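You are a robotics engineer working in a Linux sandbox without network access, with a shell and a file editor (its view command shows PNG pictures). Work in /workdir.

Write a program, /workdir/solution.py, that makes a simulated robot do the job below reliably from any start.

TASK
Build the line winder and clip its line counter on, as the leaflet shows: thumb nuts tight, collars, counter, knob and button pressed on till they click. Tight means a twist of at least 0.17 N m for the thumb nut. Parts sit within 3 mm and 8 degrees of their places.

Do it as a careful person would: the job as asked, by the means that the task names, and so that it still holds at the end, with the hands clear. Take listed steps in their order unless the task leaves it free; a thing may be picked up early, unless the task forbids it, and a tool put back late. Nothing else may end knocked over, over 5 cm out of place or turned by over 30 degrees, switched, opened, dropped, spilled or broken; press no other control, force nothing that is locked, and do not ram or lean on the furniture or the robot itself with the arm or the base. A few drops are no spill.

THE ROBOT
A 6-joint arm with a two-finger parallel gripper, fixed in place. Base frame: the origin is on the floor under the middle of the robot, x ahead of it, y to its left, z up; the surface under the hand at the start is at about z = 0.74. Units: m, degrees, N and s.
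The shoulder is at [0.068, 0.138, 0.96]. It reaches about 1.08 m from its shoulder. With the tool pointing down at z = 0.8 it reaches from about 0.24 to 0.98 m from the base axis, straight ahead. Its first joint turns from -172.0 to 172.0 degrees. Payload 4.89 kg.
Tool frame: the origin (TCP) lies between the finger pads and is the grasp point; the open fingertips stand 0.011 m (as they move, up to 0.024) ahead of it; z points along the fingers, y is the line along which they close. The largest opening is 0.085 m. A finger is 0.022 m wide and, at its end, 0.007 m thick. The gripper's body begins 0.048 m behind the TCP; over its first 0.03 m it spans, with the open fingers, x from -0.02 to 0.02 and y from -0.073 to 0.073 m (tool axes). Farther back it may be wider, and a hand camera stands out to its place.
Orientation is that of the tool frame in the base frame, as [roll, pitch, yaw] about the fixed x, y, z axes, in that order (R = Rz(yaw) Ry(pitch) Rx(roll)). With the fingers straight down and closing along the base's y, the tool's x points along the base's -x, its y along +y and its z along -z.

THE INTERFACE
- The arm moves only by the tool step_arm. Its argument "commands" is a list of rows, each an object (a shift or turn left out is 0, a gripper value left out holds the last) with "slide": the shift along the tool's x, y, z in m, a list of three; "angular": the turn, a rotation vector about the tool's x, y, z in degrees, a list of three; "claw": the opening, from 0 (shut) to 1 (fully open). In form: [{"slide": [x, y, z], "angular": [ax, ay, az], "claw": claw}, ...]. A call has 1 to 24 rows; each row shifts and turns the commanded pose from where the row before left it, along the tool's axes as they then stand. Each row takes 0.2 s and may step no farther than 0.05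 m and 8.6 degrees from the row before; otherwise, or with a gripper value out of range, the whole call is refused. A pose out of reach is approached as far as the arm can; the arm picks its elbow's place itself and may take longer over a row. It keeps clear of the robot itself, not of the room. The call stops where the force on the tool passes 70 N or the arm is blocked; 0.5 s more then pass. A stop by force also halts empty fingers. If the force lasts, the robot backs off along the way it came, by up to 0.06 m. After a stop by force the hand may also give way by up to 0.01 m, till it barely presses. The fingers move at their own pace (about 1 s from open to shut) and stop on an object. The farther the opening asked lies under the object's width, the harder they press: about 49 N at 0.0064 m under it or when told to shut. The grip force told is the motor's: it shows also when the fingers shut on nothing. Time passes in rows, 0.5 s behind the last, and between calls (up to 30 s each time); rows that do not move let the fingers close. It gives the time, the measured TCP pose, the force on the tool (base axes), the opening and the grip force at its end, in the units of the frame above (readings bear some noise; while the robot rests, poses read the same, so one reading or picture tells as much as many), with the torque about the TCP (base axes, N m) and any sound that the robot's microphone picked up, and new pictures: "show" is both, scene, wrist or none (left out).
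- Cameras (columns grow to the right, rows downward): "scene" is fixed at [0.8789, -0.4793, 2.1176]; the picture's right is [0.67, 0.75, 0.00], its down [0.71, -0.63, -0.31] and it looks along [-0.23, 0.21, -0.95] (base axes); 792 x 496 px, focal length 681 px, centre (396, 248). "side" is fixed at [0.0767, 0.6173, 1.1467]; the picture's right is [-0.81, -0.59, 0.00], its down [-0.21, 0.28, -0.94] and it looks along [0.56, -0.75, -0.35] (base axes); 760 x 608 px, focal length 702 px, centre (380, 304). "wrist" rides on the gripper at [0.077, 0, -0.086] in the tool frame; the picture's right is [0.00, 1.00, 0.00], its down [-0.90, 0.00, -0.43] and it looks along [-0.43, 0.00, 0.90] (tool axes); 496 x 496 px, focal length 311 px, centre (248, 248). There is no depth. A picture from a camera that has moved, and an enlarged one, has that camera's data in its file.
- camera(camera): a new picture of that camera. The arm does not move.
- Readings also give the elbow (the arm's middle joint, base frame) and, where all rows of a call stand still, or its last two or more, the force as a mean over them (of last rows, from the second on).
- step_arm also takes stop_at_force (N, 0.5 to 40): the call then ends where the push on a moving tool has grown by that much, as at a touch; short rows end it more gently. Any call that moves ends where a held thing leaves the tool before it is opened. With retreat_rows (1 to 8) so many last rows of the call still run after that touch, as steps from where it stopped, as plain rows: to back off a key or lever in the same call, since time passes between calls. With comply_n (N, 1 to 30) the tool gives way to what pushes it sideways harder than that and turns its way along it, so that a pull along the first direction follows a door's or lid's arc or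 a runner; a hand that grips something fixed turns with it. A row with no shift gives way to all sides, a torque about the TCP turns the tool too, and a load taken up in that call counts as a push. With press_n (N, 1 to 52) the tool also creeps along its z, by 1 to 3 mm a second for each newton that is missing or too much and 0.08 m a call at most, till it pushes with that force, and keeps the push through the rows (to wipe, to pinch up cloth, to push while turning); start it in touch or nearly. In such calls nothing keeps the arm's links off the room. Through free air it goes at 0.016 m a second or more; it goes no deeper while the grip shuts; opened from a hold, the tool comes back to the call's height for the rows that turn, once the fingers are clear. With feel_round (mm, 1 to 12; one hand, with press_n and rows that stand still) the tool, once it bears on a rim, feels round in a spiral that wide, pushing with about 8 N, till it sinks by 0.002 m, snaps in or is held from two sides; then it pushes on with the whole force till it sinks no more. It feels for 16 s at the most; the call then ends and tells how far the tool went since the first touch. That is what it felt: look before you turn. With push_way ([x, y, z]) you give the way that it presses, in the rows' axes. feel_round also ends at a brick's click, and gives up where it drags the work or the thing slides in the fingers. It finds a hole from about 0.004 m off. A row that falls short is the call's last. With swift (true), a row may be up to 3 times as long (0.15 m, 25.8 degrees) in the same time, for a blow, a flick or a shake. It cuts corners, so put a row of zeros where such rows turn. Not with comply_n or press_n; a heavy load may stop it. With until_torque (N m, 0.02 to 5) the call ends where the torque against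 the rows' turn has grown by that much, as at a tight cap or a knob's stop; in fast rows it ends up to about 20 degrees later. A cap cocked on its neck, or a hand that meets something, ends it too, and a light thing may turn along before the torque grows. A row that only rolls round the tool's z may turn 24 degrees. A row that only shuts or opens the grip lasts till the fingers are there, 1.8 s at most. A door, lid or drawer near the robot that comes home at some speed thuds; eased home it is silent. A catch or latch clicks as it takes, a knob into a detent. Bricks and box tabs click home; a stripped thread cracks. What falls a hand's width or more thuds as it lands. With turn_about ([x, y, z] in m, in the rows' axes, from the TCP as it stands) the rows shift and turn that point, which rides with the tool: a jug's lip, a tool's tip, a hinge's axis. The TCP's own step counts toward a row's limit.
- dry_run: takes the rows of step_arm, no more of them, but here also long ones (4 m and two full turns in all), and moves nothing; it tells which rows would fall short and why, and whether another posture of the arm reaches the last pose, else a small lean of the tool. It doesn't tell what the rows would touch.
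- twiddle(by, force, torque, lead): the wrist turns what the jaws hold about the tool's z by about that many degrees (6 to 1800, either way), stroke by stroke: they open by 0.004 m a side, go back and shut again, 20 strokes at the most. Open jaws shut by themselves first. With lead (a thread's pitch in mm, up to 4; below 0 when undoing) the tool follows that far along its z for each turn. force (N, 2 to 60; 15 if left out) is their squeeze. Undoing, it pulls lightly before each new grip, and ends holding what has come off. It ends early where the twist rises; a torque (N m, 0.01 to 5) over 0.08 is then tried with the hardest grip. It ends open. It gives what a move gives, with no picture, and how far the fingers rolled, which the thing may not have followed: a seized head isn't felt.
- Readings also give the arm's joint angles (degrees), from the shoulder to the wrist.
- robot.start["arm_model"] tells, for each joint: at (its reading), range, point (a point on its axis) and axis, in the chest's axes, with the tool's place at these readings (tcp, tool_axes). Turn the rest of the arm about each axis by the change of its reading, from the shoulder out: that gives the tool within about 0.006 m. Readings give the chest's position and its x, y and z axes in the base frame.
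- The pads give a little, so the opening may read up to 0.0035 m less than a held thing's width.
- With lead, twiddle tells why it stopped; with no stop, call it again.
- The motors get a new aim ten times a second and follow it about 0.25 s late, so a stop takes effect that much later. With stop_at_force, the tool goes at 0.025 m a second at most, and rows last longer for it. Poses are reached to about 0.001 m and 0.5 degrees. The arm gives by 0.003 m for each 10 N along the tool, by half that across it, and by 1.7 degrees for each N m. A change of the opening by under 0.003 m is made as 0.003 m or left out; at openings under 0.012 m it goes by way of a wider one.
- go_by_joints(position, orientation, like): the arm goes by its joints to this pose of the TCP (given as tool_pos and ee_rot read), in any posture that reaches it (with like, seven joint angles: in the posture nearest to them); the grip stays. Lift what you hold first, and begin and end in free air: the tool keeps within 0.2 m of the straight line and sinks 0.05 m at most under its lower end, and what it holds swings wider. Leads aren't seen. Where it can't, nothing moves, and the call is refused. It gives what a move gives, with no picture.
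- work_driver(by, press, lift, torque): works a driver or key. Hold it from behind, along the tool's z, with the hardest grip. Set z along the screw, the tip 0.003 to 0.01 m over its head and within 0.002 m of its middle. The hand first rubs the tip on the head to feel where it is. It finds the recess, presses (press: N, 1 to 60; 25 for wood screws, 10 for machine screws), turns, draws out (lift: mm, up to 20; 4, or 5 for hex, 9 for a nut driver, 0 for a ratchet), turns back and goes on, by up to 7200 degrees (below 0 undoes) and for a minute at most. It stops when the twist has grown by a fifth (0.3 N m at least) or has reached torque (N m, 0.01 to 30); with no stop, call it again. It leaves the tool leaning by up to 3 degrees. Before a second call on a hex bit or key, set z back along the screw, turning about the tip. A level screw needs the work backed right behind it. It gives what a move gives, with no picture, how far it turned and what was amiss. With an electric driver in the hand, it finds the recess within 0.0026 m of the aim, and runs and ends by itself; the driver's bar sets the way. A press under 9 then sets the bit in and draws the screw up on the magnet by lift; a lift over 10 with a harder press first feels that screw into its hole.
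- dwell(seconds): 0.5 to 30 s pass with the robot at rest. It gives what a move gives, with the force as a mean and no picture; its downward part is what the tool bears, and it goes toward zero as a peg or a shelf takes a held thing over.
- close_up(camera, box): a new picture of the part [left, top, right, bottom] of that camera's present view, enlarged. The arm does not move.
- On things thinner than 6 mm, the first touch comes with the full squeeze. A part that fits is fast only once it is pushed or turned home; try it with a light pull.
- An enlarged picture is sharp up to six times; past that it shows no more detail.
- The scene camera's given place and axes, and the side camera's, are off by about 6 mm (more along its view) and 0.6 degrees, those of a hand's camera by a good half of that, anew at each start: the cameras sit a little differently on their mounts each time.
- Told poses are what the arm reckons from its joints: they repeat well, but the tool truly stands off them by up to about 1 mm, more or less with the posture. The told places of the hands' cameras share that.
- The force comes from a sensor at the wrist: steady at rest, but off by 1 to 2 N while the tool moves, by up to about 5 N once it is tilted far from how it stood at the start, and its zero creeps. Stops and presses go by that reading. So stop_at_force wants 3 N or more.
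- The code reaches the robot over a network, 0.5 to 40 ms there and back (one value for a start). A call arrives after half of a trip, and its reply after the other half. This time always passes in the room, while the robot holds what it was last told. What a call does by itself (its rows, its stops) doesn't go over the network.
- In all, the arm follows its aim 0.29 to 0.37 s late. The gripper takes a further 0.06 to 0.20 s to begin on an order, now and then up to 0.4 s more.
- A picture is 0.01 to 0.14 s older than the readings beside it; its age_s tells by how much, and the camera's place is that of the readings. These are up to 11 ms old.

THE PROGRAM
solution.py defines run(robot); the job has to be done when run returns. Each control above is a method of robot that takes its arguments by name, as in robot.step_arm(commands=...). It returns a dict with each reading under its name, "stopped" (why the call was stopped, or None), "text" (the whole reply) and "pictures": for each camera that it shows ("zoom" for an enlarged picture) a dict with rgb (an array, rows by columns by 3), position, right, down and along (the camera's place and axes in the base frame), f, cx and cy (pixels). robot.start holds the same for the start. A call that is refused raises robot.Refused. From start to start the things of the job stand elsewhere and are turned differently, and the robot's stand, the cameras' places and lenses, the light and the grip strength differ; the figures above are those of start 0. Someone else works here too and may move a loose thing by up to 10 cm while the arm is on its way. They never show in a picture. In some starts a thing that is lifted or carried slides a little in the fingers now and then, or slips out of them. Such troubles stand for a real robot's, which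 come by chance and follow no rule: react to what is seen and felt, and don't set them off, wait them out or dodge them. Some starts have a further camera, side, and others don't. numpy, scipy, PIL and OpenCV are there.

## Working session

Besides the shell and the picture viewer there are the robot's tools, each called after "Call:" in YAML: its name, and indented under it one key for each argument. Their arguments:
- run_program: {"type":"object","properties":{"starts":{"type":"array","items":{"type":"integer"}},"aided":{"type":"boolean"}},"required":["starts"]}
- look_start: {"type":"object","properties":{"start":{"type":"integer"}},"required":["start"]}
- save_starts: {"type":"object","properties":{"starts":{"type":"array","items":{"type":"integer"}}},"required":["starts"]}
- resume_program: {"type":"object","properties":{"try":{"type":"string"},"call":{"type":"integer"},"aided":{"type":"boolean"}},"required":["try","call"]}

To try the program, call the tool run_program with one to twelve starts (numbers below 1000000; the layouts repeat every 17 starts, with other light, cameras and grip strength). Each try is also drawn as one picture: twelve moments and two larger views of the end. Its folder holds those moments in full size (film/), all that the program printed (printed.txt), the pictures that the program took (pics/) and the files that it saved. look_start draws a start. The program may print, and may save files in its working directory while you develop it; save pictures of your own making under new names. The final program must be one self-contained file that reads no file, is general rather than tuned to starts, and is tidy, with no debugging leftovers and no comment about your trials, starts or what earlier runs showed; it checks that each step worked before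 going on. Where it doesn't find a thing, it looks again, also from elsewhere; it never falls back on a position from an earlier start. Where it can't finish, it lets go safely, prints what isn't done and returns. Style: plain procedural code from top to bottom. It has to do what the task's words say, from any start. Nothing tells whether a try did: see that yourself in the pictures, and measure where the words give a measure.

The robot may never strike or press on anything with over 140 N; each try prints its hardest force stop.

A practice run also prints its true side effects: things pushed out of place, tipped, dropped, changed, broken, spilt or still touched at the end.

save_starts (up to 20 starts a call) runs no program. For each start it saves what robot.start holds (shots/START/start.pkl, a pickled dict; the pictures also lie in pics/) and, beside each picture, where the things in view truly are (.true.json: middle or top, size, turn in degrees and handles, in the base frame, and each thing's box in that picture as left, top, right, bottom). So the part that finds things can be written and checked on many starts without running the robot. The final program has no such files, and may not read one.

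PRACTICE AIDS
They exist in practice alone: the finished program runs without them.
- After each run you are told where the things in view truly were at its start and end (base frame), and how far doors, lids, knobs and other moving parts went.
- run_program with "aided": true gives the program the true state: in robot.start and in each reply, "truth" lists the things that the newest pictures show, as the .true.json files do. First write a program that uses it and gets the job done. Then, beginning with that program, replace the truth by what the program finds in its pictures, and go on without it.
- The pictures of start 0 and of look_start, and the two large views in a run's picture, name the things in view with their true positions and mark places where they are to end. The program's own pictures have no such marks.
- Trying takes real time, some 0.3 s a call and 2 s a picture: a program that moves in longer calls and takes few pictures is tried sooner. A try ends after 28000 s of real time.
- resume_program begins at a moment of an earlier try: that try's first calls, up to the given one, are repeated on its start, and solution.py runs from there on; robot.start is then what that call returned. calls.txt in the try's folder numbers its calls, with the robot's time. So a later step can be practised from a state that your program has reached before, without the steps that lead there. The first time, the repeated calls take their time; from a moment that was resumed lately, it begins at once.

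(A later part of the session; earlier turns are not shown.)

```bash
cd /workdir && cat src/b_parts.py src/d_vision.py src/e_base.py
```

```text
# ---------------------------------------------------------------- the parts
# The base's frame lies on the bench under the middle of its plate: x to the back, y to the motor's side.
# Upright parts have their origin under their foot, round ones in the middle, with their bore along y.

def ring(diameter, length):
    return [rod((0, 0, 0), diameter, length, 1), rod((0, 0, 0), 8.7, length, 1, MARK)]


def spool(diameter, core, flange):
    return ([rod((0, side * (53.8 - flange) / 2, 0), diameter, flange, 1) for side in (-1, 1)]
            + [rod((0, 0, 0), core, 53.8 - 2 * flange, 1), rod((0, 0, 0), 8.7, 53.8, 1, MARK)])


def pin(x, y, diameter, foot, top, role=SOLID):
    return rod((x, y, (foot + top) / 2), diameter, top - foot, 2, role)


SHAPES = {
    "base": [box((0, 0, 5), (193.6, 297.6, 10)), box((37.9, 105.1, 40.8), (97.5, 79.4, 61.6)),
             box((-5.7, 105.1, 71.6), (10.3, 76.2, 0.1), MARK), rod((-53.2, 105.1, 47.6), 7.9, 84.6, 0),
             pin(-36.4, 22.2, 6.1, 10, 29.1), pin(75.6, 22.2, 6.1, 10, 29.1),
             pin(-72.4, -27, 6.1, 10, 34.9), pin(-72.4, -133, 6.1, 10, 34.9),
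             pin(13.4, 124.1, 6.1, 71.6, 80.2), pin(13.4, 84.1, 6.1, 71.6, 77.3),
             pin(59.4, 92.1, 5, 71.6, 79.4), pin(59.4, 118.1, 5, 71.6, 79.4),
             box((-78.4, 48.2, 18.7), (22.6, 16.7, 17.4)), box((-78.4, 48.2, 18.7), (14.6, 8.6, 17.4), MARK)],
    "axle upright": [box((0, 0, 3.9), (143.6, 35.6, 7.8)), box((0, 0, 32.9), (31.7, 11.4, 50.2)),
                     rod((0, 0, 57.9), 31.7, 11.4, 1), rod((0, -62.1, 57.9), 7.8, 112.8, 1),
                     pin(-56, 0, 6.8, 0, 7.8, MARK), pin(56, 0, 6.8, 0, 7.8, MARK)],
    "thumb nut": [pin(0, 0, 23.3, 5, 14.5), pin(0, 0, 13, 0, 5), pin(0, 0, 6.5, 0, 14.5, MARK)],
    "brake hub": ring(43.7, 11.5),
    "felt washer": ring(35.4, 7.9),
    "braid spool": spool(89.2, 74, 4.9),
    "brass spacer": ring(19.7, 17.5),
    "axle collar": ring(26.8, 13.8),
    "drive disc": ring(45.5, 9.8),
    "take-up spool": spool(55.2, 21.9, 3.9),
    "shaft collar": ring(22.8, 13.9),
    "counter rail": [box((0, 0, 6.8), (21.7, 131.7, 13.6)), pin(0, -53, 6.8, 0, 13.6, MARK),
                     pin(0, 53, 6.8, 0, 13.6, MARK), pin(0, -14, 5, 13.6, 22.4), pin(0, 14, 5, 13.6, 22.4)],
    "counter shoe": [box((0, 0, 5.85), (25.7, 41.7, 11.7)), box((0, 0, 16.5), (9.6, 15.6, 9.6)),
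                     pin(0, -14, 5.9, 0, 11.7, MARK), pin(0, 14, 5.9, 0, 11.7, MARK),
                     rod((-17.6, 0, 5.8), 4.6, 9.4, 0), rod((-25, 0, 5.8), 10.5, 5.5, 0)],
    "line counter": [box((0, 0, 5.5), (22.4, 28.4, 11)), box((0, 0, 16.1), (22.2, 28.3, 10.2)),
                     rod((5, 0, 33), 35.6, 36, 0), rod((-14, 0, 33), 33.4, 1.6, 0), rod((-22.1, 0, 33), 33.4, 1.6, 0),
                     rod((-18, 0, 33), 23, 8, 0, BULK), rod((0.2, 0, 33), 5, 48.4, 0, BULK),
                     box((-5.9, 0, 52.9), (8, 8, 6)), box((10.2, 0, 50.2), (23.6, 9, 3)), box((0, 0, 5), (10.8, 16.6, 10), MARK)],
    "tool block": [box((0, 0, 6.85), (23.7, 37.7, 13.7)), pin(0, 0, 11.8, 13.6, 13.7, MARK),
                   pin(0, -13, 5.8, 0, 13.7, MARK), pin(0, 13, 5.8, 0, 13.7, MARK)],
    "line guide": [box((0, 0, 23.9), (13.8, 7.9, 47.8)), rod((0, 0, 55.5), 18.5, 2.4, 1)],
    "speed knob": [pin(0, 0, 21.2, 0, 13.4), pin(0, 0, 19.5, 13.4, 16.4)],
    "jog button": [pin(0, 0, 16.3, 0, 9), pin(0, 0, 16, 9, 12.1)],
    "axle rack": [box((0, 0, 2.9), (137.6, 185, 5.8)), box((0, 0, 7), (112, 160, 4), BULK)],
    "shaft rack": [box((0, 0, 2.9), (95.6, 169.6, 5.8)), box((71, -5, 2.9), (46.5, 40, 5.8)),
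                   box((81, -5, 13), (23, 17, 14))],
    "leaflet": [box((0, 0, 152.5), (1, 420, 305))],
}


# ---------------------------------------------------------------- seeing

def as_view(picture, on_hand=True):
    """A picture with its camera's pose, prepared for finding edges."""
    told = shift(*np.array(picture["position"]) * 1000)
    told[:3, :3] = Rotation.from_matrix(np.array([picture["right"], picture["down"], picture["along"]]).T).as_matrix()
    rgb = np.asarray(picture["rgb"], np.float32)
    tones = cv2.GaussianBlur(np.log(rgb + 25), (0, 0), 0.9)
    grain = float(np.median(np.linalg.norm(np.gradient(tones, axis=1), axis=2)))
    hand = [(tool() @ pose, shape) for pose, shape in hand_bodies(opening())[:-1]] if on_hand else []
    return dict(told=told, pose=told @ state["lens"] if on_hand else told, f=picture["f"], rgb=rgb, tones=tones,
                centre=np.array([picture["cx"], picture["cy"]]) - 0.5, grain=grain, hand=hand)


def pixels(view, points):
    local = carry(inv(view["pose"]), points)
    return view["centre"] + view["f"] * local[..., :2] / np.maximum(local[..., 2:], 1.0)


def rays(view, spots):
    flat = (np.asarray(spots, float) - view["centre"]) / view["f"]
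    return np.concatenate([flat, np.ones_like(flat[..., :1])], -1) @ view["pose"][:3, :3].T


def on_level(view, spots, height):
    way, eye = rays(view, spots), view["pose"][:3, 3]
    return eye + way * (height - eye[2]) / np.minimum(way[..., 2:], -1e-3)


def photo(points=None):
    """A picture from the hand camera: the whole view, or enlarged to the given points."""
    robot = state["robot"]
    if points is not None:
        spots = pixels(dict(state["wrist"], pose=tool() @ CAMERA), points)
        size = 2 * state["wrist"]["centre"][0] + 1
        low, high = np.clip(spots.min(0), 0, size), np.clip(spots.max(0), 0, size)
        half = int(max((high - low).max() / 2 + 8, size / 12 + 1))
        if half < 0.45 * size:
            u, v = np.clip((low + high) / 2, half, size - half).astype(int).tolist()
            return as_view(robot.close_up(camera="wrist", box=[u - half, v - half, u + half, v + half])["pictures"]["zoom"])
    return as_view(robot.camera(camera="wrist")["pictures"]["wrist"])


def corners(shape, pose, margin=0.0):
    low, high = bounds(shape)
    return carry(pose, list(itertools.product(*zip(low - margin, high + margin))))


def visible_edges(shape, pose, view, blockers, spacing=4.0):
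    """The model's edge points that the view shows: where they are, their pixels, their normals in the picture."""
    eye = view["pose"][:3, 3]
    scale = view["f"] / max(norm(pose[:3, 3] - eye), 60)
    points, directions = outline(shape, carry(inv(pose), eye), max(0.7, spacing / scale))
    points, ahead = carry(pose, points), carry(pose, points + 0.05 * directions)
    spots = pixels(view, points)
    along = pixels(view, ahead) - spots
    length = np.linalg.norm(along, axis=1)
    keep = (spots > 3).all(1) & (spots < np.array(view["rgb"].shape[1::-1]) - 4).all(1) & (length > 0.005 * scale)
    keep[keep] = ~hidden([(pose, shape)] + blockers, points[keep], eye)
    keep[keep] = ~hidden(view["hand"], points[keep], eye, 0.6)
    return points[keep], spots[keep], (along[keep] / length[keep, None])[:, ::-1] * (1, -1)


def edge_strength(view, slope):
    return np.clip((slope - 1.5 * view["grain"]) / (0.035 + view["grain"]), 0, 1)


def edge_matches(shape, pose, view, blockers, reach):
    """For each visible edge point the picture's edges beside it: their offsets in mm and their strengths."""
    points, spots, normals = visible_edges(shape, pose, view, blockers)
    if len(points) < 8:
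        return None
    sight = points - view["pose"][:3, 3]
    pixel_size = (sight @ view["pose"][:3, 2])[:, None] / view["f"]
    steps = np.arange(-1 - (span := int(max(4, reach / np.median(pixel_size)))), span + 2)
    tangents, profile = normals[:, ::-1] * (1, -1), 0
    for aside in (-1.5, 0, 1.5):
        grid = ((spots + aside * tangents)[:, None] + normals[:, None] * steps[:, None]).astype(np.float32)
        profile += cv2.remap(view["tones"], grid[..., 0], grid[..., 1], cv2.INTER_LINEAR,
                             borderMode=cv2.BORDER_REPLICATE) / 3
    slope = np.linalg.norm(np.gradient(profile, axis=1), axis=2)
    before, at, after = slope[:, :-2], slope[:, 1:-1], slope[:, 2:]
    peak = (at > before) & (at >= after)
    offsets = steps[1:-1] + peak * 0.5 * (before - after) / np.minimum(before - 2 * at + after, -1e-6)
    strength = peak * edge_strength(view, at) * np.sqrt(at / (at.max(1, keepdims=True) + 1e-9))
    planes = np.cross(rays(view, spots), rays(view, spots + tangents))
    planes /= np.linalg.norm(planes, axis=1, keepdims=True)
    per_pixel = ((rays(view, spots + normals) - rays(view, spots)) * planes).sum(1, keepdims=True) * view["f"] * pixel_size
    return dict(points=points, planes=planes, offsets=offsets * per_pixel, strength=strength,
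                pixel=float(np.median(pixel_size)))


def leverage(match, pivot):
    """How each edge point moves across its edge for a shift and a turn about the pivot frame."""
    planes = match["planes"] @ pivot[:3, :3]
    return np.hstack([planes, np.radians(np.cross(carry(inv(pivot), match["points"]), planes))])


def solve_edges(matches, levers, so_far, slack, reach):
    """The step that brings the edge points onto picture edges, held back by a prior; and the share that fits."""
    step, prior = np.zeros(len(slack)), np.diag(1 / np.square(slack))
    for width in np.array([0.6, 0.45, 0.35, 0.25, 0.2]) * reach:
        normal, pull, fits = prior.copy(), -prior @ so_far, []
        for match, lever in zip(matches, levers):
            blur = max(width, 0.7 * match["pixel"])
            miss = match["offsets"] - (lever @ step)[:, None]
            likely = match["strength"] * np.exp(-0.5 * (miss / blur) ** 2)
            fits.append((match["strength"] * (np.abs(miss) < max(0.45, 1.1 * match["pixel"]))).max(1))
            likely = likely / (likely.sum(1, keepdims=True) + 0.15) / (6 * blur ** 2)
            normal += (lever * likely.sum(1, keepdims=True)).T @ lever
            pull += lever.T @ (likely * match["offsets"]).sum(1)
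        step = np.linalg.solve(normal, pull)
    return step, float(np.concatenate(fits).mean())


def refine(shape, pose, views, slack, blockers=(), pivot=None, reaches=(3, 1.8, 1.1, 0.8)):
    """Fit a model's pose to the views. slack: how far it may be off along and about the pivot frame's axes."""
    pivot = shift(*pose[:3, 3]) if pivot is None else pivot
    twist, fit = np.zeros(6), 0.0
    for reach in reaches:
        matches = [edge_matches(shape, nudged(pose, twist, pivot), view, list(blockers), reach) for view in views]
        matches = [match for match in matches if match]
        if not matches:
            return pose, 0.0
        levers = [leverage(match, pivot @ shift(*twist[:3])) for match in matches]
        step, fit = solve_edges(matches, levers, twist, np.array(slack, float), reach)
        twist = twist + step
    return nudged(pose, twist, pivot), fit


def edge_maps(view, shrink):
    """The strength of the picture's edges in each of eight directions, at a coarser scale."""
    if shrink not in view.setdefault("maps", {}):
        tones = cv2.resize(view["tones"], None, fx=1 / shrink, fy=1 / shrink, interpolation=cv2.INTER_AREA)
        down, right = np.gradient(tones, axis=(0, 1))
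        maps = []
        for angle in np.arange(8) * np.pi / 8:
            c, s = float(np.cos(angle)), float(np.sin(angle))
            slope = np.linalg.norm(c * right + s * down, axis=2) - np.linalg.norm(c * down - s * right, axis=2)
            maps.append(cv2.GaussianBlur(np.clip(slope / (0.07 + 0.01 * shrink), 0, 1), (0, 0), 0.8))
        view["maps"][shrink] = np.array(maps)
    return view["maps"][shrink]


def search(shape, poses, view, radius, blockers=(), plane=(X, Y), count=3):
    """The best few of the poses, each shifted in a plane by up to radius, by how well their edges show."""
    scale = view["f"] / norm(poses[0][:3, 3] - view["pose"][:3, 3])
    grain = max(radius / 14, norm(np.subtract(*bounds(shape))) / 70, 0.8, 1 / scale)
    shrink = max(1, round(grain * scale * 0.9))
    maps = edge_maps(view, shrink)
    ticks = np.arange(-int(radius / grain), int(radius / grain) + 1) * grain
    shifts = np.array([a * plane[0] + b * plane[1] for a in ticks for b in ticks if np.hypot(a, b) <= radius])
    results = []
    for pose in poses:
        points, _, normals = visible_edges(shape, pose, view, list(blockers), 2.5 * shrink)
        if len(points) < 8:
            continue
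        every = len(points) // 130 + 1
        points, normals = points[::every], normals[::every]
        layer = np.round(np.arctan2(normals[:, 1], normals[:, 0]) * 8 / np.pi).astype(int) % 8
        spots = ((pixels(view, points + shifts[:, None]) + 0.5) / shrink).astype(int)
        u, v = np.clip(spots[..., 0], 0, maps.shape[2] - 1), np.clip(spots[..., 1], 0, maps.shape[1] - 1)
        scores = (maps[layer, v, u] * ((u == spots[..., 0]) & (v == spots[..., 1]))).mean(1)
        results.append((scores.max(), moved(pose, shifts[scores.argmax()])))
    best = []
    for _, pose in sorted(results, key=lambda result: -result[0]):
        if all(apart(pose, other)[0] > 6 or apart(pose, other)[1] > 20 for other in best):
            best.append(pose)
        if len(best) == count:
            break
    return best


def silhouette(view, solids, swell=0.0):
    """The pixels that the (pose, shape) bodies cover."""
    mask = np.zeros(view["rgb"].shape[:2], np.uint8)
    back = inv(view["pose"])
    for pose, shape in solids:
        for axis, centre, half, role in shape:
            if role != MARK:
                points = carry(pose, skin([(axis, centre, half + swell, role)], half.max() / 3))
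                points = points[carry(back, points)[:, 2] > 15]
                if len(points) > 2:
                    cv2.fillConvexPoly(mask, cv2.convexHull(np.round(pixels(view, points)).astype(np.int32)), 1)
    return mask > 0


# ---------------------------------------------------------------- finding the base

def viewpoints(target, distance, rolls=(0, 45, -45, 90, -90, 135, -135, 163, -163), slants=(15,), shares=(1, 0.85, 0.7)):
    """Tool poses that look at a point from a distance, slanting so many degrees from straight above."""
    sight = carry(turn(X, 10), Z)  # the point shows above the picture's middle, clear of the fingers
    for share, slant, roll in itertools.product(shares, slants, rolls):
        pose = rolled(target, -Z, roll) @ turn(Y, 15.5 - slant)
        pose = moved(pose, target - carry(pose @ CAMERA, share * distance * sight))
        if (reachable(pose, 2) and room(pose, opening()) > 20
                and not hidden(bodies(), np.array([target + 30 * Z]), (pose @ CAMERA)[:3, 3]).any()):
            yield pose


def look_at(target, distance, **choices):
    """Take the camera to the first viewpoint that there is. Tells whether there was one."""
    for pose in viewpoints(np.asarray(target, float), distance, **choices):
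        travel(pose)
        return True
    return False


def blue_plates(view):
    """The large blue patches within reach, the most likely first: each one's middle and its long side's heading."""
    rgb = cv2.GaussianBlur(view["rgb"], (0, 0), 1)
    blue = np.log((rgb[..., 2] + 12) / (rgb[..., 0] + 12))
    ticks = np.arange(-1100, 1100, 4.0)
    x, y = np.meshgrid(ticks, ticks)
    spots = pixels(view, np.dstack([x, y, np.full_like(x, state["bench"] + 10)])).astype(np.float32)
    plan = cv2.remap(blue, spots[..., 0], spots[..., 1], cv2.INTER_LINEAR) * (np.hypot(x, y) < 1100)
    mask = cv2.morphologyEx((plan > 0.7).astype(np.uint8), cv2.MORPH_CLOSE, np.ones((5, 5)))
    mask = cv2.morphologyEx(mask, cv2.MORPH_OPEN, cv2.getStructuringElement(cv2.MORPH_ELLIPSE, (17, 17)))
    count, labels = cv2.connectedComponents(mask)
    plates = []
    for label in range(1, count):
        patch = labels == label
        middle, sides, heading = cv2.minAreaRect(np.float32([x[patch], y[patch]]).T)
        likeness = np.median(plan[patch]) - abs(np.log(16 * patch.sum() / 60000))
        plates.append((likeness, np.r_[middle, state["bench"]], heading + 90 * (sides[0] > sides[1])))
    return [plate[1:] for plate in sorted(plates, key=lambda plate: -plate[0])]


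def base_near(place):
    """The base's pose and a picture of it, if it stands near the place."""
    for _ in range(3):
        if not look_at(place, 470, slants=(10, 25, 40)):
            return None
        view = photo()
        plates = [plate for plate in blue_plates(view) if norm(plate[0] - place) < 300]
        if not plates:
            return None
        guesses = [shift(*plates[0][0]) @ turn(Z, plates[0][1] + half + more)
                   for half in (0, 180) for more in range(-12, 13, 2)]
        fits = [refine(SHAPES["base"], guess, [view], (9, 9, 3, 0.2, 0.2, 3), reaches=(9, 6, 4, 3))
                for guess in search(SHAPES["base"], guesses, view, 45, count=4)]
        pose, fit = max(fits, key=lambda found: found[1])
        if fit > 0.5 and norm(pose[:3, 3] - place) < 90:
            return pose, view
        place = plates[0][0]
    return None


def find_base():
    """Try the blue patches that the scene camera shows; else swing the hand camera round. Gives a picture of it."""
    places = [plate[0] for plate in blue_plates(as_view(state["robot"].start["pictures"]["scene"], False))]
    places += [carry(turn(Z, heading), (620, 0, state["bench"])) for heading in (0, 35, -35, 70, -70)]
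    for place in places:
        if found := base_near(place):
            things["base"] = shift(*found[0][:2, 3], state["bench"]) @ turn(Z, rotation_of(found[0])[2])
            measure_cast(found[1])
            return found[1]
    raise Stuck("the base was not found")


def feel_bench():
    """Touch the base's plate with the fingertips: that gives the height of everything."""
    set_fingers(20)
    over = rolled(carry(things["base"], (15, -85, 22 + tip_length(20))), -Z, 0)
    travel(over)
    if follow([moved(over, -24 * Z)], stride=4, stop_at_force=4):
        raise Stuck("the base's plate was not felt")
    state["bench"] = things["base"][2, 3] = tool()[2, 3] - tip_length(opening()) - 10
    follow([over])
    set_fingers(OPEN)


def calibrate():
    """Fit the hand camera's true seat and the base's pose together, to views of the base from all sides."""
    views = []
    for x, y, roll, distance, slant in ((-10, 0, 0, 340, 15), (10, 95, 40, 200, 35), (-45, -65, 85, 220, 20),
                                        (0, 90, 160, 200, 20), (-20, -40, 160, 300, 35), (0, 95, -80, 260, 15),
                                        (-40, -60, -160, 240, 20), (-20, 60, -120, 190, 30)):
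        target = carry(things["base"], (x, y, 45 if y > 0 else 10))
        if look_at(target, distance, rolls=(roll,), slants=(slant, 25, 10)):
            views.append(photo(corners([box((0, 0, 0), (140, 140, 20))], shift(*target))))
    twist, slack = np.zeros(12), np.array([10, 10, 0.1, 0.01, 0.01, 2, 4, 4, 4, 0.5, 0.5, 0.5])
    for reach in (24, 18, 14, 10, 8, 6, 4, 3, 2, 1.5, 1.2, 1):
        base, matches, levers = nudged(things["base"], twist[:6], things["base"]), [], []
        for view in views:
            view["pose"] = view["told"] @ shift(*twist[6:9]) @ turn(twist[9:])
            if match := edge_matches(SHAPES["base"], base, view, [], reach):
                matches.append(match)
                levers.append(np.hstack([leverage(match, base), -leverage(match, view["pose"])]))
        step, fit = solve_edges(matches, levers, twist, slack, reach)
        twist += step
    if len(views) < 4 or fit < 0.4:
        raise Stuck("the hand camera could not be calibrated")
    things["base"] = nudged(things["base"], twist[:6], things["base"])
    state["lens"] = shift(*twist[6:9]) @ turn(twist[9:])


def begin(robot):
    things.clear()
    state.update(robot=robot, reply=robot.start, hands={}, bench=740.0, held=None, grip=None, lens=np.eye(4),
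                 clicked=False, balked=[], mounted=[])
    state["last seen"] = {}
    state.update(aim=tool(), wrist=as_view(robot.start["pictures"]["wrist"]))
    measure_arm(robot.start)
```

```bash
cd /workdir && cat src/f_survey.py; cat dev/o10.py dev/o16.py dev/x7.py dev/res.sh dev/build.sh dev/ed.py
```

```text
# ---------------------------------------------------------------- finding the parts

# Tints as (log red/green, log blue/green), and the tints of the parts that are not just grey, black or white.
TINTS = {"wood": (0.25, -0.23), "grey": (-0.02, 0.02), "brass": (0.25, -0.7), "green": (-0.3, -0.5), "red": (0.75, -0.15),
         "blue": (-0.4, 0.5)}
COLOURS = {"axle upright": ("blue",), "thumb nut": ("brass",), "brass spacer": ("brass",), "jog button": ("green",),
           "braid spool": ("green", "grey"), "counter rail": ("red",), "drive disc": ("red",),
           "line counter": ("grey", "red")}
RACKED = {
    "axle rack": {"braid spool": shift(2.85, 47.3, 49.7), "brake hub": shift(26.95, -26.6, 27.5),
                  "felt washer": shift(26.95, -74.6, 23.6), "brass spacer": shift(-41.05, -23.6, 15.5),
                  "axle collar": shift(-40.95, -73.6, 18.8)},
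    "shaft rack": {"drive disc": shift(-23.95, -51.9, 28.5) @ turn(Z, -90), "line guide": shift(80.95, -4.95, 6),
                   "take-up spool": shift(5.75, 41, 32.9) @ turn(Z, -90),
                   "shaft collar": shift(27.65, -52.2, 17.3) @ turn(Z, -90)},
}
STOPS = np.array([(-190, 230, 0), (120, 230, 0), (120, -90, 0), (-190, -90, 0), (-190, -410, 0), (120, -410, 0)])


def tints_of(view):
    tones = np.log(cv2.GaussianBlur(view["rgb"], (0, 0), 1.1) + 6)
    return tones[..., ::2] - tones[..., 1:2]


def measure_cast(view):
    """The colour cast of the light and the camera, from the bench round the base."""
    rim = silhouette(view, [(things["base"], [box((-30, 0, 0), (280, 380, 1))])])
    tints = tints_of(view)[rim & ~silhouette(view, bodies() + view["hand"], 12)]
    warmth = tints[:, 0] - tints[:, 1]
    state["cast"] = np.median(tints[warmth > np.percentile(warmth, 20)], axis=0) - TINTS["wood"]


def coloured(view, *names):
    """The pixels that are nearest to one of the named tints."""
    if "colours" not in view:
        tints = tints_of(view) - state["cast"]
        view["colours"] = np.argmin([np.linalg.norm(tints - tint, axis=2) for tint in TINTS.values()], axis=0)
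    return np.isin(view["colours"], [list(TINTS).index(name) for name in names])


def own_colour(view, name):
    return coloured(view, *COLOURS.get(kind_of(name), ("grey",)))


def bare(view):
    """The pixels that show the bare bench or the base's blue."""
    return coloured(view, "wood") | coloured(view, "blue") & silhouette(view, [(things["base"], SHAPES["base"])], 2)


def explained(view):
    """The pixels of the hand and of the known things; the base's tops are left open, as a part may fall on them."""
    def on_base(shape, swell=0.0):
        return silhouette(view, [(things["base"], shape)], swell)

    tops = (on_base([box((0, 0, 10), (184, 288, 0.1))]) & ~on_base(SHAPES["base"][1:], 3)
            | on_base([box((43, 105.1, 71.6), (82, 74, 0.1))]) & ~on_base(SHAPES["base"][2:], 1.5))
    return (on_base(SHAPES["base"], 2) & ~tops | silhouette(view, bodies(("base",)), 1.5)
            | silhouette(view, view["hand"], 3))


def fit_leaflet(pose, views):
    return refine(SHAPES["leaflet"], pose, views, (15, 15, 0.1, 0.1, 0.1, 3), bodies(("leaflet",)), reaches=(16, 11, 8, 5))[0]


def find_leaflet(views):
    """The leaflet leans behind the base, in the hand's way: find the sheet that hides the bench, with bench before it."""
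    base, lean = things["base"], turn(Y, 28.6)
    sheet = carry(lean, list(itertools.product([0], range(-200, 201, 25), (15, 60, 110))))
    apron = np.array([(-15, y, 0) for y in range(-200, 201, 25)])
    points, weights = np.vstack([sheet, apron]), np.r_[np.ones(len(sheet)), np.full(len(apron), -3)]
    places = carry(base, list(itertools.product(range(90, 240, 10), range(-260, 300, 15), [0])))
    headings = [turn(Z, rotation_of(base)[2] + yaw) for yaw in range(-24, 25, 3)]
    if look_at(carry(base, (130, -20, 0)), 480, rolls=(163, -163, 135, -135, 90, -90), slants=(25, 40)):
        views = views + [photo()]
    scores = np.zeros((len(headings), len(places)))
    for view in views:
        votes = np.pad(np.where(coloured(view, "wood"), -1, 1) * ~silhouette(view, bodies() + view["hand"], 6), 1)
        for row, heading in zip(scores, headings):
            spots = np.clip(pixels(view, places[:, None] + carry(heading, points)) + 1.5, 0, len(votes) - 1).astype(int)
            row += votes[spots[..., 1], spots[..., 0]] @ weights / np.abs(weights).sum() / len(views)
    heading, place = np.unravel_index(scores.argmax(), scores.shape)
    if scores.max() > 0.4:
        things["leaflet"] = fit_leaflet(shift(*places[place]) @ headings[heading] @ lean, views)
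        report("leaflet", "", views[-1], SHAPES["leaflet"], things["leaflet"], scores.max(), [], base, base)


@functools.cache
def model_of(name):
    """A thing's shape; a rack's includes the parts that it holds."""
    shape = list(shape_of(name))
    for part, pose in RACKED.get(name, {}).items():
        for axis, centre, half, role in SHAPES[part]:
            turned = np.abs(pose[:3, :3])
            shape.append((None if axis is None else turned[:, axis].argmax(), carry(pose, centre), turned @ half, role))
    return shape


@functools.cache
def resting(name):
    """The ways in which a thing can rest on a flat top, with its middle over the origin; its own way up first."""
    shape = [body for body in model_of(name) if body[3] != MARK]
    points = skin(shape, 4 if name not in RACKED else 40)
    middle = np.average([centre for _, centre, _, _ in shape], axis=0, weights=[half.prod() for _, _, half, _ in shape])
    downs = [-Z]
    if name not in RACKED:
        tips = [turn(axis, angle)[:3, :3] for axis in (X, Y, Z) for angle in (-12, 12)]
        for *face, depth in sorted(ConvexHull(points - middle).equations, key=lambda face: -face[3]):
            stable = min(((points - middle) @ tip @ face).max() for tip in tips) > -depth - 0.1
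            if stable and all(angle_between(same[:3, :3] @ face, down) > 25 for same in alike(name) for down in downs):
                downs.append(np.array(face))
    poses = []
    for down in downs:
        pose = turn(unit(np.cross(down, -Z) + 1e-6 * X), angle_between(down, -Z))
        low, high = carry(pose, points).min(0), carry(pose, points).max(0)
        poses.append((moved(pose, -np.r_[(low + high)[:2] / 2, low[2]]), high - low))
    return poses


def likeness(view, name, pose, seen):
    """How well a thing at a pose accounts for the colours in and round its outline, among the seen pixels."""
    solid, own, covered = [(pose, model_of(name))], own_colour(view, name), ~bare(view)
    inside, around = silhouette(view, solid) & seen, silhouette(view, solid, 7) & seen
    if (inside & own).sum() < 0.25 * max(inside.sum(), 1):
        return 0.0
    return (inside & covered).sum() / (inside | around & covered & own).sum()


def footing(view, spot):
    """The height of the top that a pixel shows: the motor's, the base's plate, or else the bench."""
    for _, centre, half, _ in SHAPES["base"][1::-1]:
        level = state["bench"] + centre[2] + half[2]
        if (np.abs(carry(inv(things["base"]), on_level(view, spot, level + 5)) - centre)[:2] < half[:2]).all():
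            return level
    return state["bench"]


def identify(whole, patch, names, any_way_up):
    """Enlarge a patch of a picture and fit each of the named things to it. Gives (score, name, pose) of the best."""
    spots = np.argwhere(patch)[:, ::-1]
    middle = (spots.min(0) + spots.max(0)) / 2
    level = footing(whole, middle)
    outskirts = on_level(whole, cv2.convexHull(spots.astype(np.int32))[:, 0], level)
    extent = norm(np.ptp(outskirts, axis=0))
    view = photo(corners([box((0, 0, 0), np.ptp(outskirts, axis=0))], shift(*(outskirts.min(0) + outskirts.max(0)) / 2), 12))
    best, others, seen = (0.0, None, None), bodies(), ~explained(view)
    for name in names:
        shape = model_of(name)
        for number, (rest, size) in enumerate(resting(name)[:None if any_way_up else 3 if name == "line counter" else 1]):
            place = np.r_[on_level(whole, middle, level + min(size[2] / 2, 20))[:2], level]
            spins = abs(rest[2, 1 if name in RINGS else 2]) > 0.99 and (name in RINGS or kind_of(name) in ROUND)
            yaws = [0] if spins else np.arange(0, 360, np.clip(600 / norm(size), 3, 12))
            radius = 6 + 0.1 * extent + 0.5 * abs(extent - norm(size))
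            tilt = 1.5 if number else 0.1
            for guess in search(shape, [shift(*place) @ turn(Z, yaw) @ rest for yaw in yaws], view, radius, others, count=2):
                pose, fit = refine(shape, guess, [view], (5, 5, 0.2, tilt, tilt, 6), others, reaches=(6, 4, 2.5, 1.5, 1))
                score = fit * likeness(view, name, pose, seen) ** 2 * (0.9 if number else 1)
                say("      try", name, number, round(fit, 2), round(score, 2))
                best = max(best, (score, name, pose), key=lambda one: one[0])
    if best[1]:
        report("identify", best[1], view, model_of(best[1]), best[2], best[0], others, things["base"], things["base"])
    return best


def missing():
    """The things that have not been found, one of each kind."""
    racks = [rack for rack in RACKED if rack not in things]
    names = [step[0] for step in STEPS if step[0] not in things and not any(step[0] in RACKED[rack] for rack in racks)]
    return racks + list({kind_of(name): name for name in reversed(names)}.values())


def forget(name):
    say("forget", name)
    state["last seen"][name] = things.pop(name)[:3, 3]


def patches(view, further):
    """What the picture shows besides the bench and the known things: (pixels, area, lies far out), the largest first."""
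    strange = cv2.morphologyEx((~bare(view) & ~explained(view)).astype(np.uint8), cv2.MORPH_OPEN, np.ones((4, 4)))
    count, labels, _, middles = cv2.connectedComponentsWithStats(strange)
    fringe = cv2.dilate(silhouette(view, view["hand"], 3).astype(np.uint8), np.ones((5, 5))) > 0
    fringe[[0, -1]] = fringe[:, [0, -1]] = True
    found = []
    for label in range(1, count):
        patch, place = labels == label, on_level(view, middles[label], state["bench"])
        sight = place - view["pose"][:3, 3]
        beyond = distance_to([box(STOPS.mean(0), np.ptp(STOPS, axis=0))], carry(inv(things["base"]), [place]))[0]
        if not (patch & fringe).any() and angle_between(sight, -Z) < 50 and beyond < 220 + further:
            depth = sight @ view["pose"][:3, 2]
            found.append((patch, patch.sum() * (depth / view["f"]) ** 2 * depth / norm(sight), beyond > 220))
    return sorted(found, key=lambda one: -one[1])


def note(name, pose):
    """Note where a thing is. A rack brings its parts along, and nothing else can stand where they do."""
    for part, place in RACKED.get(name, {}).items():
        for other in [other for other in things if apart(things[other], pose @ place)[0] < 30 and other != name]:
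            del things[other]
        things[part] = pose @ place
    things[name] = pose


def review(any_way_up, further=0):
    """Take a picture from where the hand is, and note the missing things that it shows."""
    view = photo()
    tried, left = np.zeros(view["rgb"].shape[:2], bool), patches(view, further)
    while left:
        patch, area, is_far = left.pop(0)
        names = []
        for name in missing():
            sides = np.sort(np.ptp(bounds(model_of(name)), axis=0))
            if (patch & own_colour(view, name)).sum() > 0.25 * patch.sum() and 0.25 * sides[0] < area / sides[1] < 2.2 * sides[2]:
                names.append(name)
        if names and (patch & tried).sum() < 0.8 * patch.sum():
            score, name, pose = identify(view, patch, names, any_way_up)
            if score > (0.48 if is_far or name in RACKED else 0.33):
                note(name, pose)
                left = patches(view, further)
            else:
                tried |= patch
    return view


def survey():
    """Look all round the base, and note the parts that lie there."""
    views = [review(False) for stop in STOPS if look_at(carry(things["base"], stop), 480, slants=(5, 20, 35))]
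    if "leaflet" in things:
        things["leaflet"] = fit_leaflet(things["leaflet"], views)
        say("leaflet", brief(things["leaflet"], things["base"]))


def find(name):
    """Look for a part: round where it was last, then round the base, then farther out."""
    set_fingers(OPEN)
    looks = [(carry(things["base"], stop), 480, (5, 20, 35), (0, 45, -45, 90, -90, 135, -135), 0) for stop in STOPS]
    if name in state["last seen"]:
        place = np.r_[state["last seen"][name][:2], state["bench"]]
        looks.sort(key=lambda look: norm(look[0] - place))
        looks[:0] = [(place, 330, (5, 20, 35), rolls, 150) for rolls in ((0, 45, -45, 90), (160, -160, -135, -90))]
    looks += [(carry(things["base"], stop * 1.5), 400, (25, 40), (160, -160, 120, -120, 90, -90, 0), 350) for stop in STOPS]
    for place, distance, slants, rolls, further in looks:
        if look_at(place, distance, slants=slants, rolls=rolls):
            review(True, further)
            if name in things:
                return
    raise Stuck(f"the {name} was not found")


from lay import *
import time
for k in map(int,sys.argv[2:]):
    layout(k,int(sys.argv[1])); things['leaflet']=things['base']@shift(150,50,0)@turn(Y,28.6); out=[]; t0=time.time()
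    for name,host,seat,way,run_in in STEPS:
        seat, way = things[host] @ seat, things[host][:3, :3] @ way
        t=time.time(); plan=plan_grip(name,seat,way,run_in)
        if plan is None:
            at=np.round(carry(inv(things['base']),things[name][:3,3]))[:2]
            try:
                g,w,_=plan_aside(name); things[name]=next(p for r in rests(name) if (p:=rest_pose(name,r,g,w,free_places()[0])) is not None)@g
                out.append(f"{name}: ASIDE w{w:.1f} tilt{tilt_of(name,things[name]):.0f} at{at} {plan_grip(name,seat,way,run_in) is not None}")
            except Stuck: out.append(f'{name} FAIL at{at}')
        else:
            g,w,pick,place=plan
            a,b=angle_between(pick[:3,2],-Z),angle_between(place[:3,2],-Z)
            if max(a,b)>1 or abs(w-PINCHES[kind_of(name)][0][2])>.1: out.append(f"{name} {a:.0f}/{b:.0f} w{w}")
        if time.time()-t>3: out.append(f'({name} {time.time()-t:.0f}s)')
        things[name]=seat
    print(k,f'{time.time()-t0:.0f}s','; '.join(out),flush=True)
# recovery planning: every resting pose of every part, on the open bench and on the base plate
from lay import *
import time
k=int(sys.argv[1]); layout(k); things['leaflet']=things['base']@shift(150,50,0)@turn(Y,28.6)
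where=shift(*map(float,sys.argv[2].split(',')))
for name,host,seat,way,run_in in STEPS:
    seat, way = things[host] @ seat, things[host][:3, :3] @ way
    out=[]; t=time.time()
    if name not in ('thumb nut 3',) and (len(sys.argv)<4 or name in sys.argv[3:]):
      for n,(rest,size) in enumerate(resting(name)):
        things[name]=things['base']@where@turn(Z,37+70*n)@rest
        steps=[f'{tilt_of(name,rest):.0f}']
        for _ in range(3):
            if (p:=plan_grip(name,seat,way,run_in)) is not None: steps.append(f'ok({angle_between(p[2][:3,2],-Z):.0f}/{angle_between(p[3][:3,2],-Z):.0f})'); break
            try: g,w,_=plan_aside(name)
            except Stuck: steps.append('FAIL'); break
            things[name]=next(p for r in rests(name) if (p:=rest_pose(name,r,g,w,free_places()[0])) is not None)@g; steps.append(f'{tilt_of(name,things[name]):.0f}')
        else: steps.append('LOOP')
        out.append('>'.join(steps))
      print(f'{name:14s} {time.time()-t:4.0f}s',' '.join(out),flush=True)
    things[name]=seat
def dev_run(robot):
    robot = Spy(robot); t0 = _time.process_time()
    try:
        if CK: restore(robot, '/workdir/runs/' + CK)
        else:
            begin(robot); find_leaflet([find_base()]); feel_bench(); calibrate(); checkpoint('cal'); survey()
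            say('missing', missing(), 'cpu', round(_time.process_time() - t0))
        for step in STEPS[:LAST]:
            if step[0] in state['mounted']: continue
            checkpoint(step[0]); mount(*step); say('DONE', step[0], state['reply']['time'], 'cpu', round(_time.process_time() - t0))
        checkpoint('end')
        look_at(carry(things['base'], (0, 0, 30)), 330, rolls=(160, -160, 135, -135), slants=(35,)); photo()
    except Stuck as e: say('STUCK', e); print('STUCK', e)
    stand_clear()
    print('mounted', len(state['mounted']))
run = dev_run
CK, LAST = None, 20
#!/bin/bash
# res.sh run call last   |  res.sh none
cd /workdir
if [ "$1" = none ]; then f=None; else f="'$(cd runs; ls $1/ck_$(printf %04d $2)_* | tail -1)'"; fi
sed -i "s|^CK, LAST.*|CK, LAST = $f, ${3:-20}|" dev/x7.py; dev/build.sh dev/x7.py; grep ^CK dev/x7.py
#!/bin/bash
# usage: build.sh [devscript]
cd /workdir
if [ -n "$1" ]; then cat src/*.py dev/hooks.py "$@" > solution.py; else cat src/*.py > solution.py; fi
python3 -c "import ast;ast.parse(open('/workdir/solution.py').read())" && wc -l solution.py
cat src/*.py dev/hooks.py > dev/sol.py
def sub(path, old, new):
    s = open(path).read()
    assert s.count(old) == 1, (path, old[:60], s.count(old))
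    open(path, 'w').write(s.replace(old, new))
def cut(path, start, end, new):
    s = open(path).read()
    i = s.index(start); j = s.index(end, i) if end else len(s)
    open(path, 'w').write(s[:i] + new + s[j:])
```

```bash
cd /workdir && cat dev/lay.py; cat dev/hooks.py; diff <(sed -n 1,140p src_018/g_grip.py) <(sed -n 1,140p src/g_grip.py) | head -120
```

```text
import sys; sys.path.insert(0,'/workdir/dev')
from o3 import *
import sol, json
sol.say=lambda *a: None
class R: pass
def layout(k, seed=0):
    R.start=pickle.load(open(f'/workdir/shots/{k}/start.pkl','rb')); begin(R)
    T=json.load(open(f'/workdir/shots/{k}/pics/000_scene.true.json'))['things']
    def P(t,dy=0): return shift(*np.array(t['centre'][:2])*1000,740)@turn(Z,t['yaw']+dy)
    g={t['name']:t for t in T}
    ar=P(g['braid spool'])@shift(-2.85,-47.3,0); base=ar@shift(-55.2,389.9,0)
    things['base']=base; things['axle rack']=ar; things['shaft rack']=base@shift(-92,267,0)
    for r in RACKED: things.update({p:things[r]@q for p,q in RACKED[r].items()})
    things['leaflet']=base@shift(150,0,0)@turn(Y,28.6)
    things['axle upright']=P(g['axle upright'],-90)@shift(0,50.3,0)
    things['counter rail']=P(g['counter rail'],90); things['tool block']=P(g['tool block'],90)
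    things['counter shoe']=P(g['counter shoe'],90)@shift(7.4,0,0)
    c=g['clip-on line counter']; rests=resting('line counter')
    things['line counter']=P(c,90)@rests[0 if c['centre'][2]>.764 else 1+(k+seed)%2][0]
    for n,t in enumerate([t for t in T if t['name']=='thumb nut']): things[f'thumb nut {n+1}']=P(t)
    rng=np.random.default_rng(k+100*seed)
    for n in ('thumb nut 1','thumb nut 2','thumb nut 3','thumb nut 4','speed knob','jog button'):
        while n not in things:
            p=base@shift(rng.uniform(-300,140),rng.uniform(-300,300),0)
            if clearance(carry(p,skin(shape_of(n),5))+[0,0,30],far=60)>0 and min(distance_to(s,carry(inv(q),[p[:3,3]+[0,0,5]]))[0] for q,s in bodies())>18: things[n]=p
    return T
if __name__=='__main__':
  for k in range(17):
    layout(k); b=things['base']; out=[]
    for tgt,d,kw in [((130,-20,0),480,dict(rolls=(163, -163, 135, -135, 90, -90), slants=(25, 40)))]+[(s,480,dict(slants=(5,20,35))) for s in STOPS]:
        p=next(viewpoints(carry(b,tgt),d,**kw),None)
        out.append('none' if p is None else f"{norm((p@CAMERA)[:3,3]-carry(b,tgt)):.0f}/{angle_between((p@CAMERA)[:3,3]-carry(b,tgt),Z):.0f}/{posture(p)[1]:.0f}")
    print(k,np.round(b[:2,3]),out)

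# ================= DEV HOOKS =================
import pickle, time as _time, os, sys
np.set_printoptions(precision=2, suppress=True, linewidth=160)
DEV = dict(calls=0, pics=0, n=0)

class Spy:
    def __init__(self, robot):
        self._r = robot; self.start = robot.start; self.Refused = robot.Refused
    def __getattr__(self, name):
        f = getattr(self._r, name)
        def g(**kw):
            DEV['calls'] += 1
            r = f(**kw)
            DEV['pics'] += len(r.get('pictures') or {})
            with open('log.txt', 'a') as o:
                k = {a: (b if a != 'commands' else len(b)) for a, b in kw.items()}
                t = r.get('text', '')
                o.write(f"[{DEV['calls']}] {name} {k}\n" + ('' if name in ('camera', 'close_up') else '    ' + t.replace('\n', ' | ') + '\n'))
            return r
        return g

def log(*a):
    with open('log.txt', 'a') as o:
        print('##', *a, file=o)

def say(*a):
    a = [round(float(x), 2) if isinstance(x, float) else x for x in a]
    print(f"[{DEV['calls']}]", *a, file=open("say.txt", "a")); log(*a)

def checkpoint(label):
    keep = {k: v for k, v in state.items() if k not in ('robot', 'reply', 'hands')}
    pickle.dump((keep, dict(things), DEV['calls']), open(f"ck_{DEV['calls']:04d}_{label.replace(' ', '_')}.pkl", 'wb'))

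def restore(robot, path):
    keep, th, DEV['calls'] = pickle.load(open(path, 'rb'))
    state.update(keep); things.clear(); things.update(th)
    state.update(robot=robot, reply=robot.start, hands={}, mounted=list(state['mounted']), balked=[])

def brief(pose, ref=None):
    p = pose if ref is None else inv(ref) @ pose
    return f"{p[:3, 3]} {rotation_of(p)}"

def overlay(view, items, label, blockers=()):
    img = np.ascontiguousarray(np.clip((view['rgb'] / 255) ** 0.75 * 255, 0, 255).astype(np.uint8)[..., ::-1])
    cols = [(0, 255, 255), (255, 0, 255), (0, 255, 0), (255, 255, 0)]
    for i, (shape, pose) in enumerate(items):
        _, spots, _ = visible_edges(shape, pose, view, list(blockers), 6)
        for u, v in spots:
            cv2.circle(img, (int(round(u * 16)), int(round(v * 16))), 12, cols[i % 4], -1, cv2.LINE_AA, 4)
    DEV['n'] += 1
    cv2.putText(img, f"{DEV['calls']} {label}", (4, 14), 0, 0.45, (255, 255, 255), 1)
    os.makedirs('ov', exist_ok=True)
    cv2.imwrite(f"ov/{DEV['calls']:04d}_{DEV['n']:03d}_{label.split(':')[0].replace(' ', '_')}.jpg", img)

def slim(view):
    return dict({k: v for k, v in view.items() if k not in ('tones', 'maps', 'rgb')}, rgb=view['rgb'].astype(np.uint8))

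def fat(view):
    rgb = view['rgb'].astype(np.float32)
    return dict(view, rgb=rgb, tones=cv2.GaussianBlur(np.log(rgb + 25), (0, 0), 0.9))

_photo = photo
def photo(points=None):
    view = _photo(points)
    os.makedirs('views', exist_ok=True)
    pickle.dump(dict(slim(view), tool=tool(), opening=opening()), open(f"views/{DEV['calls']:04d}.pkl", 'wb'))
    DEV['view'] = view
    return view

def report(what, name, view, shape, pose, fit, others, before, pivot=None):
    pivot = shift(*before[:3, 3]) if pivot is None else pivot
    d = inv(pivot) @ pose @ inv(before) @ pivot
    say(what, name, 'fit %.2f' % fit, brief(d))
    overlay(view, [(shape, pose)], f"{what} {name}: {fit:.2f}", others)
6,10c6,10
<     "axle upright": [((0, 0, 48), X, 31.7, 10)],
<     "thumb nut": [((0, 0, 10), X, 23.6, 6)],
<     "brake hub": [((0, 0, 0), X, 43.7, 8)],
<     "felt washer": [((0, 0, 0), X, 35.4, 8)],
<     "braid spool": [((0, 0, 0), X, 74, 12)],
---
>     "axle upright": [((0, 0, 48), X, 31.7, 14)],
>     "thumb nut": [((0, 0, 10), X, 23.6, 7.5)],
>     "brake hub": [((0, 0, 0), X, 43.7, 13)],
>     "felt washer": [((0, 0, 0), X, 35.4, 11)],
>     "braid spool": [((0, y, 0), X, 74, 14) for y in (0, 14, -14)],
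12,14c12,14
<     "axle collar": [((0, 0, 0), X, 26.8, 7)],
<     "drive disc": [((0, 0, 0), X, 45.5, 8)],
<     "take-up spool": [((0, 0, 0), X, 21.9, 9)],
---
>     "axle collar": [((0, 0, 0), X, 26.8, 8)],
>     "drive disc": [((0, 0, 0), X, 45.5, 13)],
>     "take-up spool": [((0, 0, 0), X, 21.9, 13), ((0, 25, 0), X, 55.2, 8)],
18c18
<     "line counter": [((5, 0, 33), Y, 35.6, 10), ((0.2, 0, 33), X, 48.6, 10)],
---
>     "line counter": [((5, 0, 33), Y, 35.6, 12), ((0.2, 0, 33), X, 48.6, 12)],
20,22c20,22
<     "line guide": [((0, 0, 42), Y, 7.9, 8)],
<     "speed knob": [((0, 0, 8), X, 21.2, 5)],
<     "jog button": [((0, 0, 6.5), X, 16.3, 4)],
---
>     "line guide": [((0, 0, 34), Y, 7.9, 11), ((0, 0, 34), X, 13.8, 8)],
>     "speed knob": [((0, 0, 8), X, 21.2, 5.5)],
>     "jog button": [((0, 0, 6.5), X, 16.3, 4.5)],
26a27
> STEEP = -0.52  # the most that the tool's z may rise
33,36c34,36
<         return [turn(Z, half) @ turn(Y, angle) for half in (0, 180) for angle in range(0, 360, 15)]
<     if kind_of(name) in ROUND:
<         return [turn(Z, angle) for angle in range(0, 360, 15)]
<     return [np.eye(4), turn(Z, 180)] if name in ("tool block", "line guide") else [np.eye(4)]
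---
>         return np.array([turn(Z, half) @ turn(Y, angle) for half in (0, 180) for angle in range(0, 360, 15)])
>     step = 15 if kind_of(name) in ROUND else 180 if name in ("counter rail", "tool block", "line guide") else 360
>     return np.array([turn(Z, angle) for angle in range(0, 360, step)])
43,44c43,45
<     for rank, (middle, closing, width, depth) in enumerate(PINCHES[kind_of(name)]):
<         for tilt, side, less, aside in itertools.product(range(-165, 181, 15), (1, -1), (0, 1.5, 3, 5), (0, 4, -4, 8, -8)):
---
>     for rank, (middle, closing, width, deepest) in enumerate(PINCHES[kind_of(name)]):
>         depths = [deepest] + [depth for depth in (10, 7, 4.5, 3, 1.5) if depth < deepest]
>         for tilt, side, depth, aside in itertools.product(range(-165, 181, 15), (1, -1), depths, (0, 4, -4, 7, -7, 9.5, -9.5)):
46c47
<             if name in RINGS and (side < 0 or abs(tilt) > 90) or depth - less < 2:
---
>             if name in RINGS and (side < 0 or abs(tilt) > 90):
48,50c49,50
<             hand = frame(middle, np.cross(side * closing, pointing), pointing)
<             hand = hand @ shift(aside, 0, depth - less - tip_length(width))
<             cost = 20 * rank + abs(tilt) / 2 + less + aside ** 2 / 8
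---
>             hand = frame(middle, np.cross(side * closing, pointing), pointing) @ shift(aside, 0, depth - tip_length(width))
>             cost = 20 * rank + abs(tilt) / 2 + 40 / depth + aside ** 2 / 6
63,66c63,73
< def stances(name, pose, grip):
<     """The tool poses within reach that have the part at a pose, the most upright and least rolled first."""
<     tools = pose @ np.array(alike(name)) @ inv(grip)
<     return sorted((pose for pose in tools[tools[:, 2, 2] < -0.6] if reachable(pose, 2)), key=strain)
---
> def steep(name, pose, grip):
>     """Whether the tool can point down steeply enough with the part at a pose."""
>     return (pose[2, :3] @ alike(name)[:, :3, :3] @ grip[2, :3]).min() < STEEP
> 
> 
> def stances(name, poses, grip, width):
>     """The tool poses within reach that have the part at one of the poses, the most upright and least rolled first."""
>     tools = (np.array(poses)[:, None] @ alike(name) @ inv(grip)).reshape(-1, 4, 4)
>     tools = tools[tools[:, 2, 2] < STEEP]
>     tools = tools[(tools[:, 2, :3] @ hand_points(width).T).min(1) + tools[:, 2, 3] > state["bench"] + 1.2]
>     return sorted((pose for pose in tools if reachable(pose, 2)), key=strain)
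82,83c89,92
<     for pose in stances(name, things[name], grip):
<         if fits(name, pose, width, (-25 * pose[:3, 2], -60 * pose[:3, 2], 30 * Z)):
---
>     """A tool pose that has a grip on a part where it lies, other than those at which the hand was balked."""
>     for pose in stances(name, [things[name]], grip, width):
>         if (all(apart(pose, other)[0] > 2.5 or apart(pose, other)[1] > 10 for other in state["balked"])
>                 and fits(name, pose, width, (-25 * pose[:3, 2], -60 * pose[:3, 2], 30 * Z))):
87a97,101
> def shorts(name):
>     """How far before the seat the hand may stop: a ring can be pushed the rest of the way."""
>     return (0, 3, 6, 9, 12, 15, 20) if name in RINGS else (0,)
> 
> 
89,94c103,107
<     """A tool pose that has the part at its seat. With a ring the hand may have to stop short of it."""
<     for short in (0, 3, 6, 9, 12) if name in RINGS else (0,):
<         for pose in stances(name, seat, grip):
<             back = (-way * run_in / 2, -way * (run_in + 10), 25 * Z)
<             if fits(name, moved(pose, -way * short), width, back):
<                 return pose, short
---
>     """A tool pose that has the part at its seat."""
>     back = (-way * run_in / 2, -way * (run_in + 10), 25 * Z)
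>     for short, pose in itertools.product(shorts(name), stances(name, [seat], grip, width)):
>         if short < run_in - 6 and fits(name, moved(pose, -way * short), width, back):
>             return pose
101c114
<         if (pick := pick_pose(name, grip, width)) is not None and holdable(name, grip, width):
---
>         if steep(name, seat, grip) and (pick := pick_pose(name, grip, width)) is not None and holdable(name, grip, width):
103c116
<                 return (grip, width, pick) + place
---
>                 return grip, width, pick, place
107,117d119
< def holds_for(name, lean):
<     """All grips that reach a part where it lies, with the pads leaning against its faces: (grip, width, tool pose)."""
<     holds = []
<     for grip, width in grips(name):
<         middle = shift(0, 0, tip_length(width) - 6)
<         grip, width = middle @ turn(X, lean) @ inv(middle) @ grip, width + abs(lean) / 6
```

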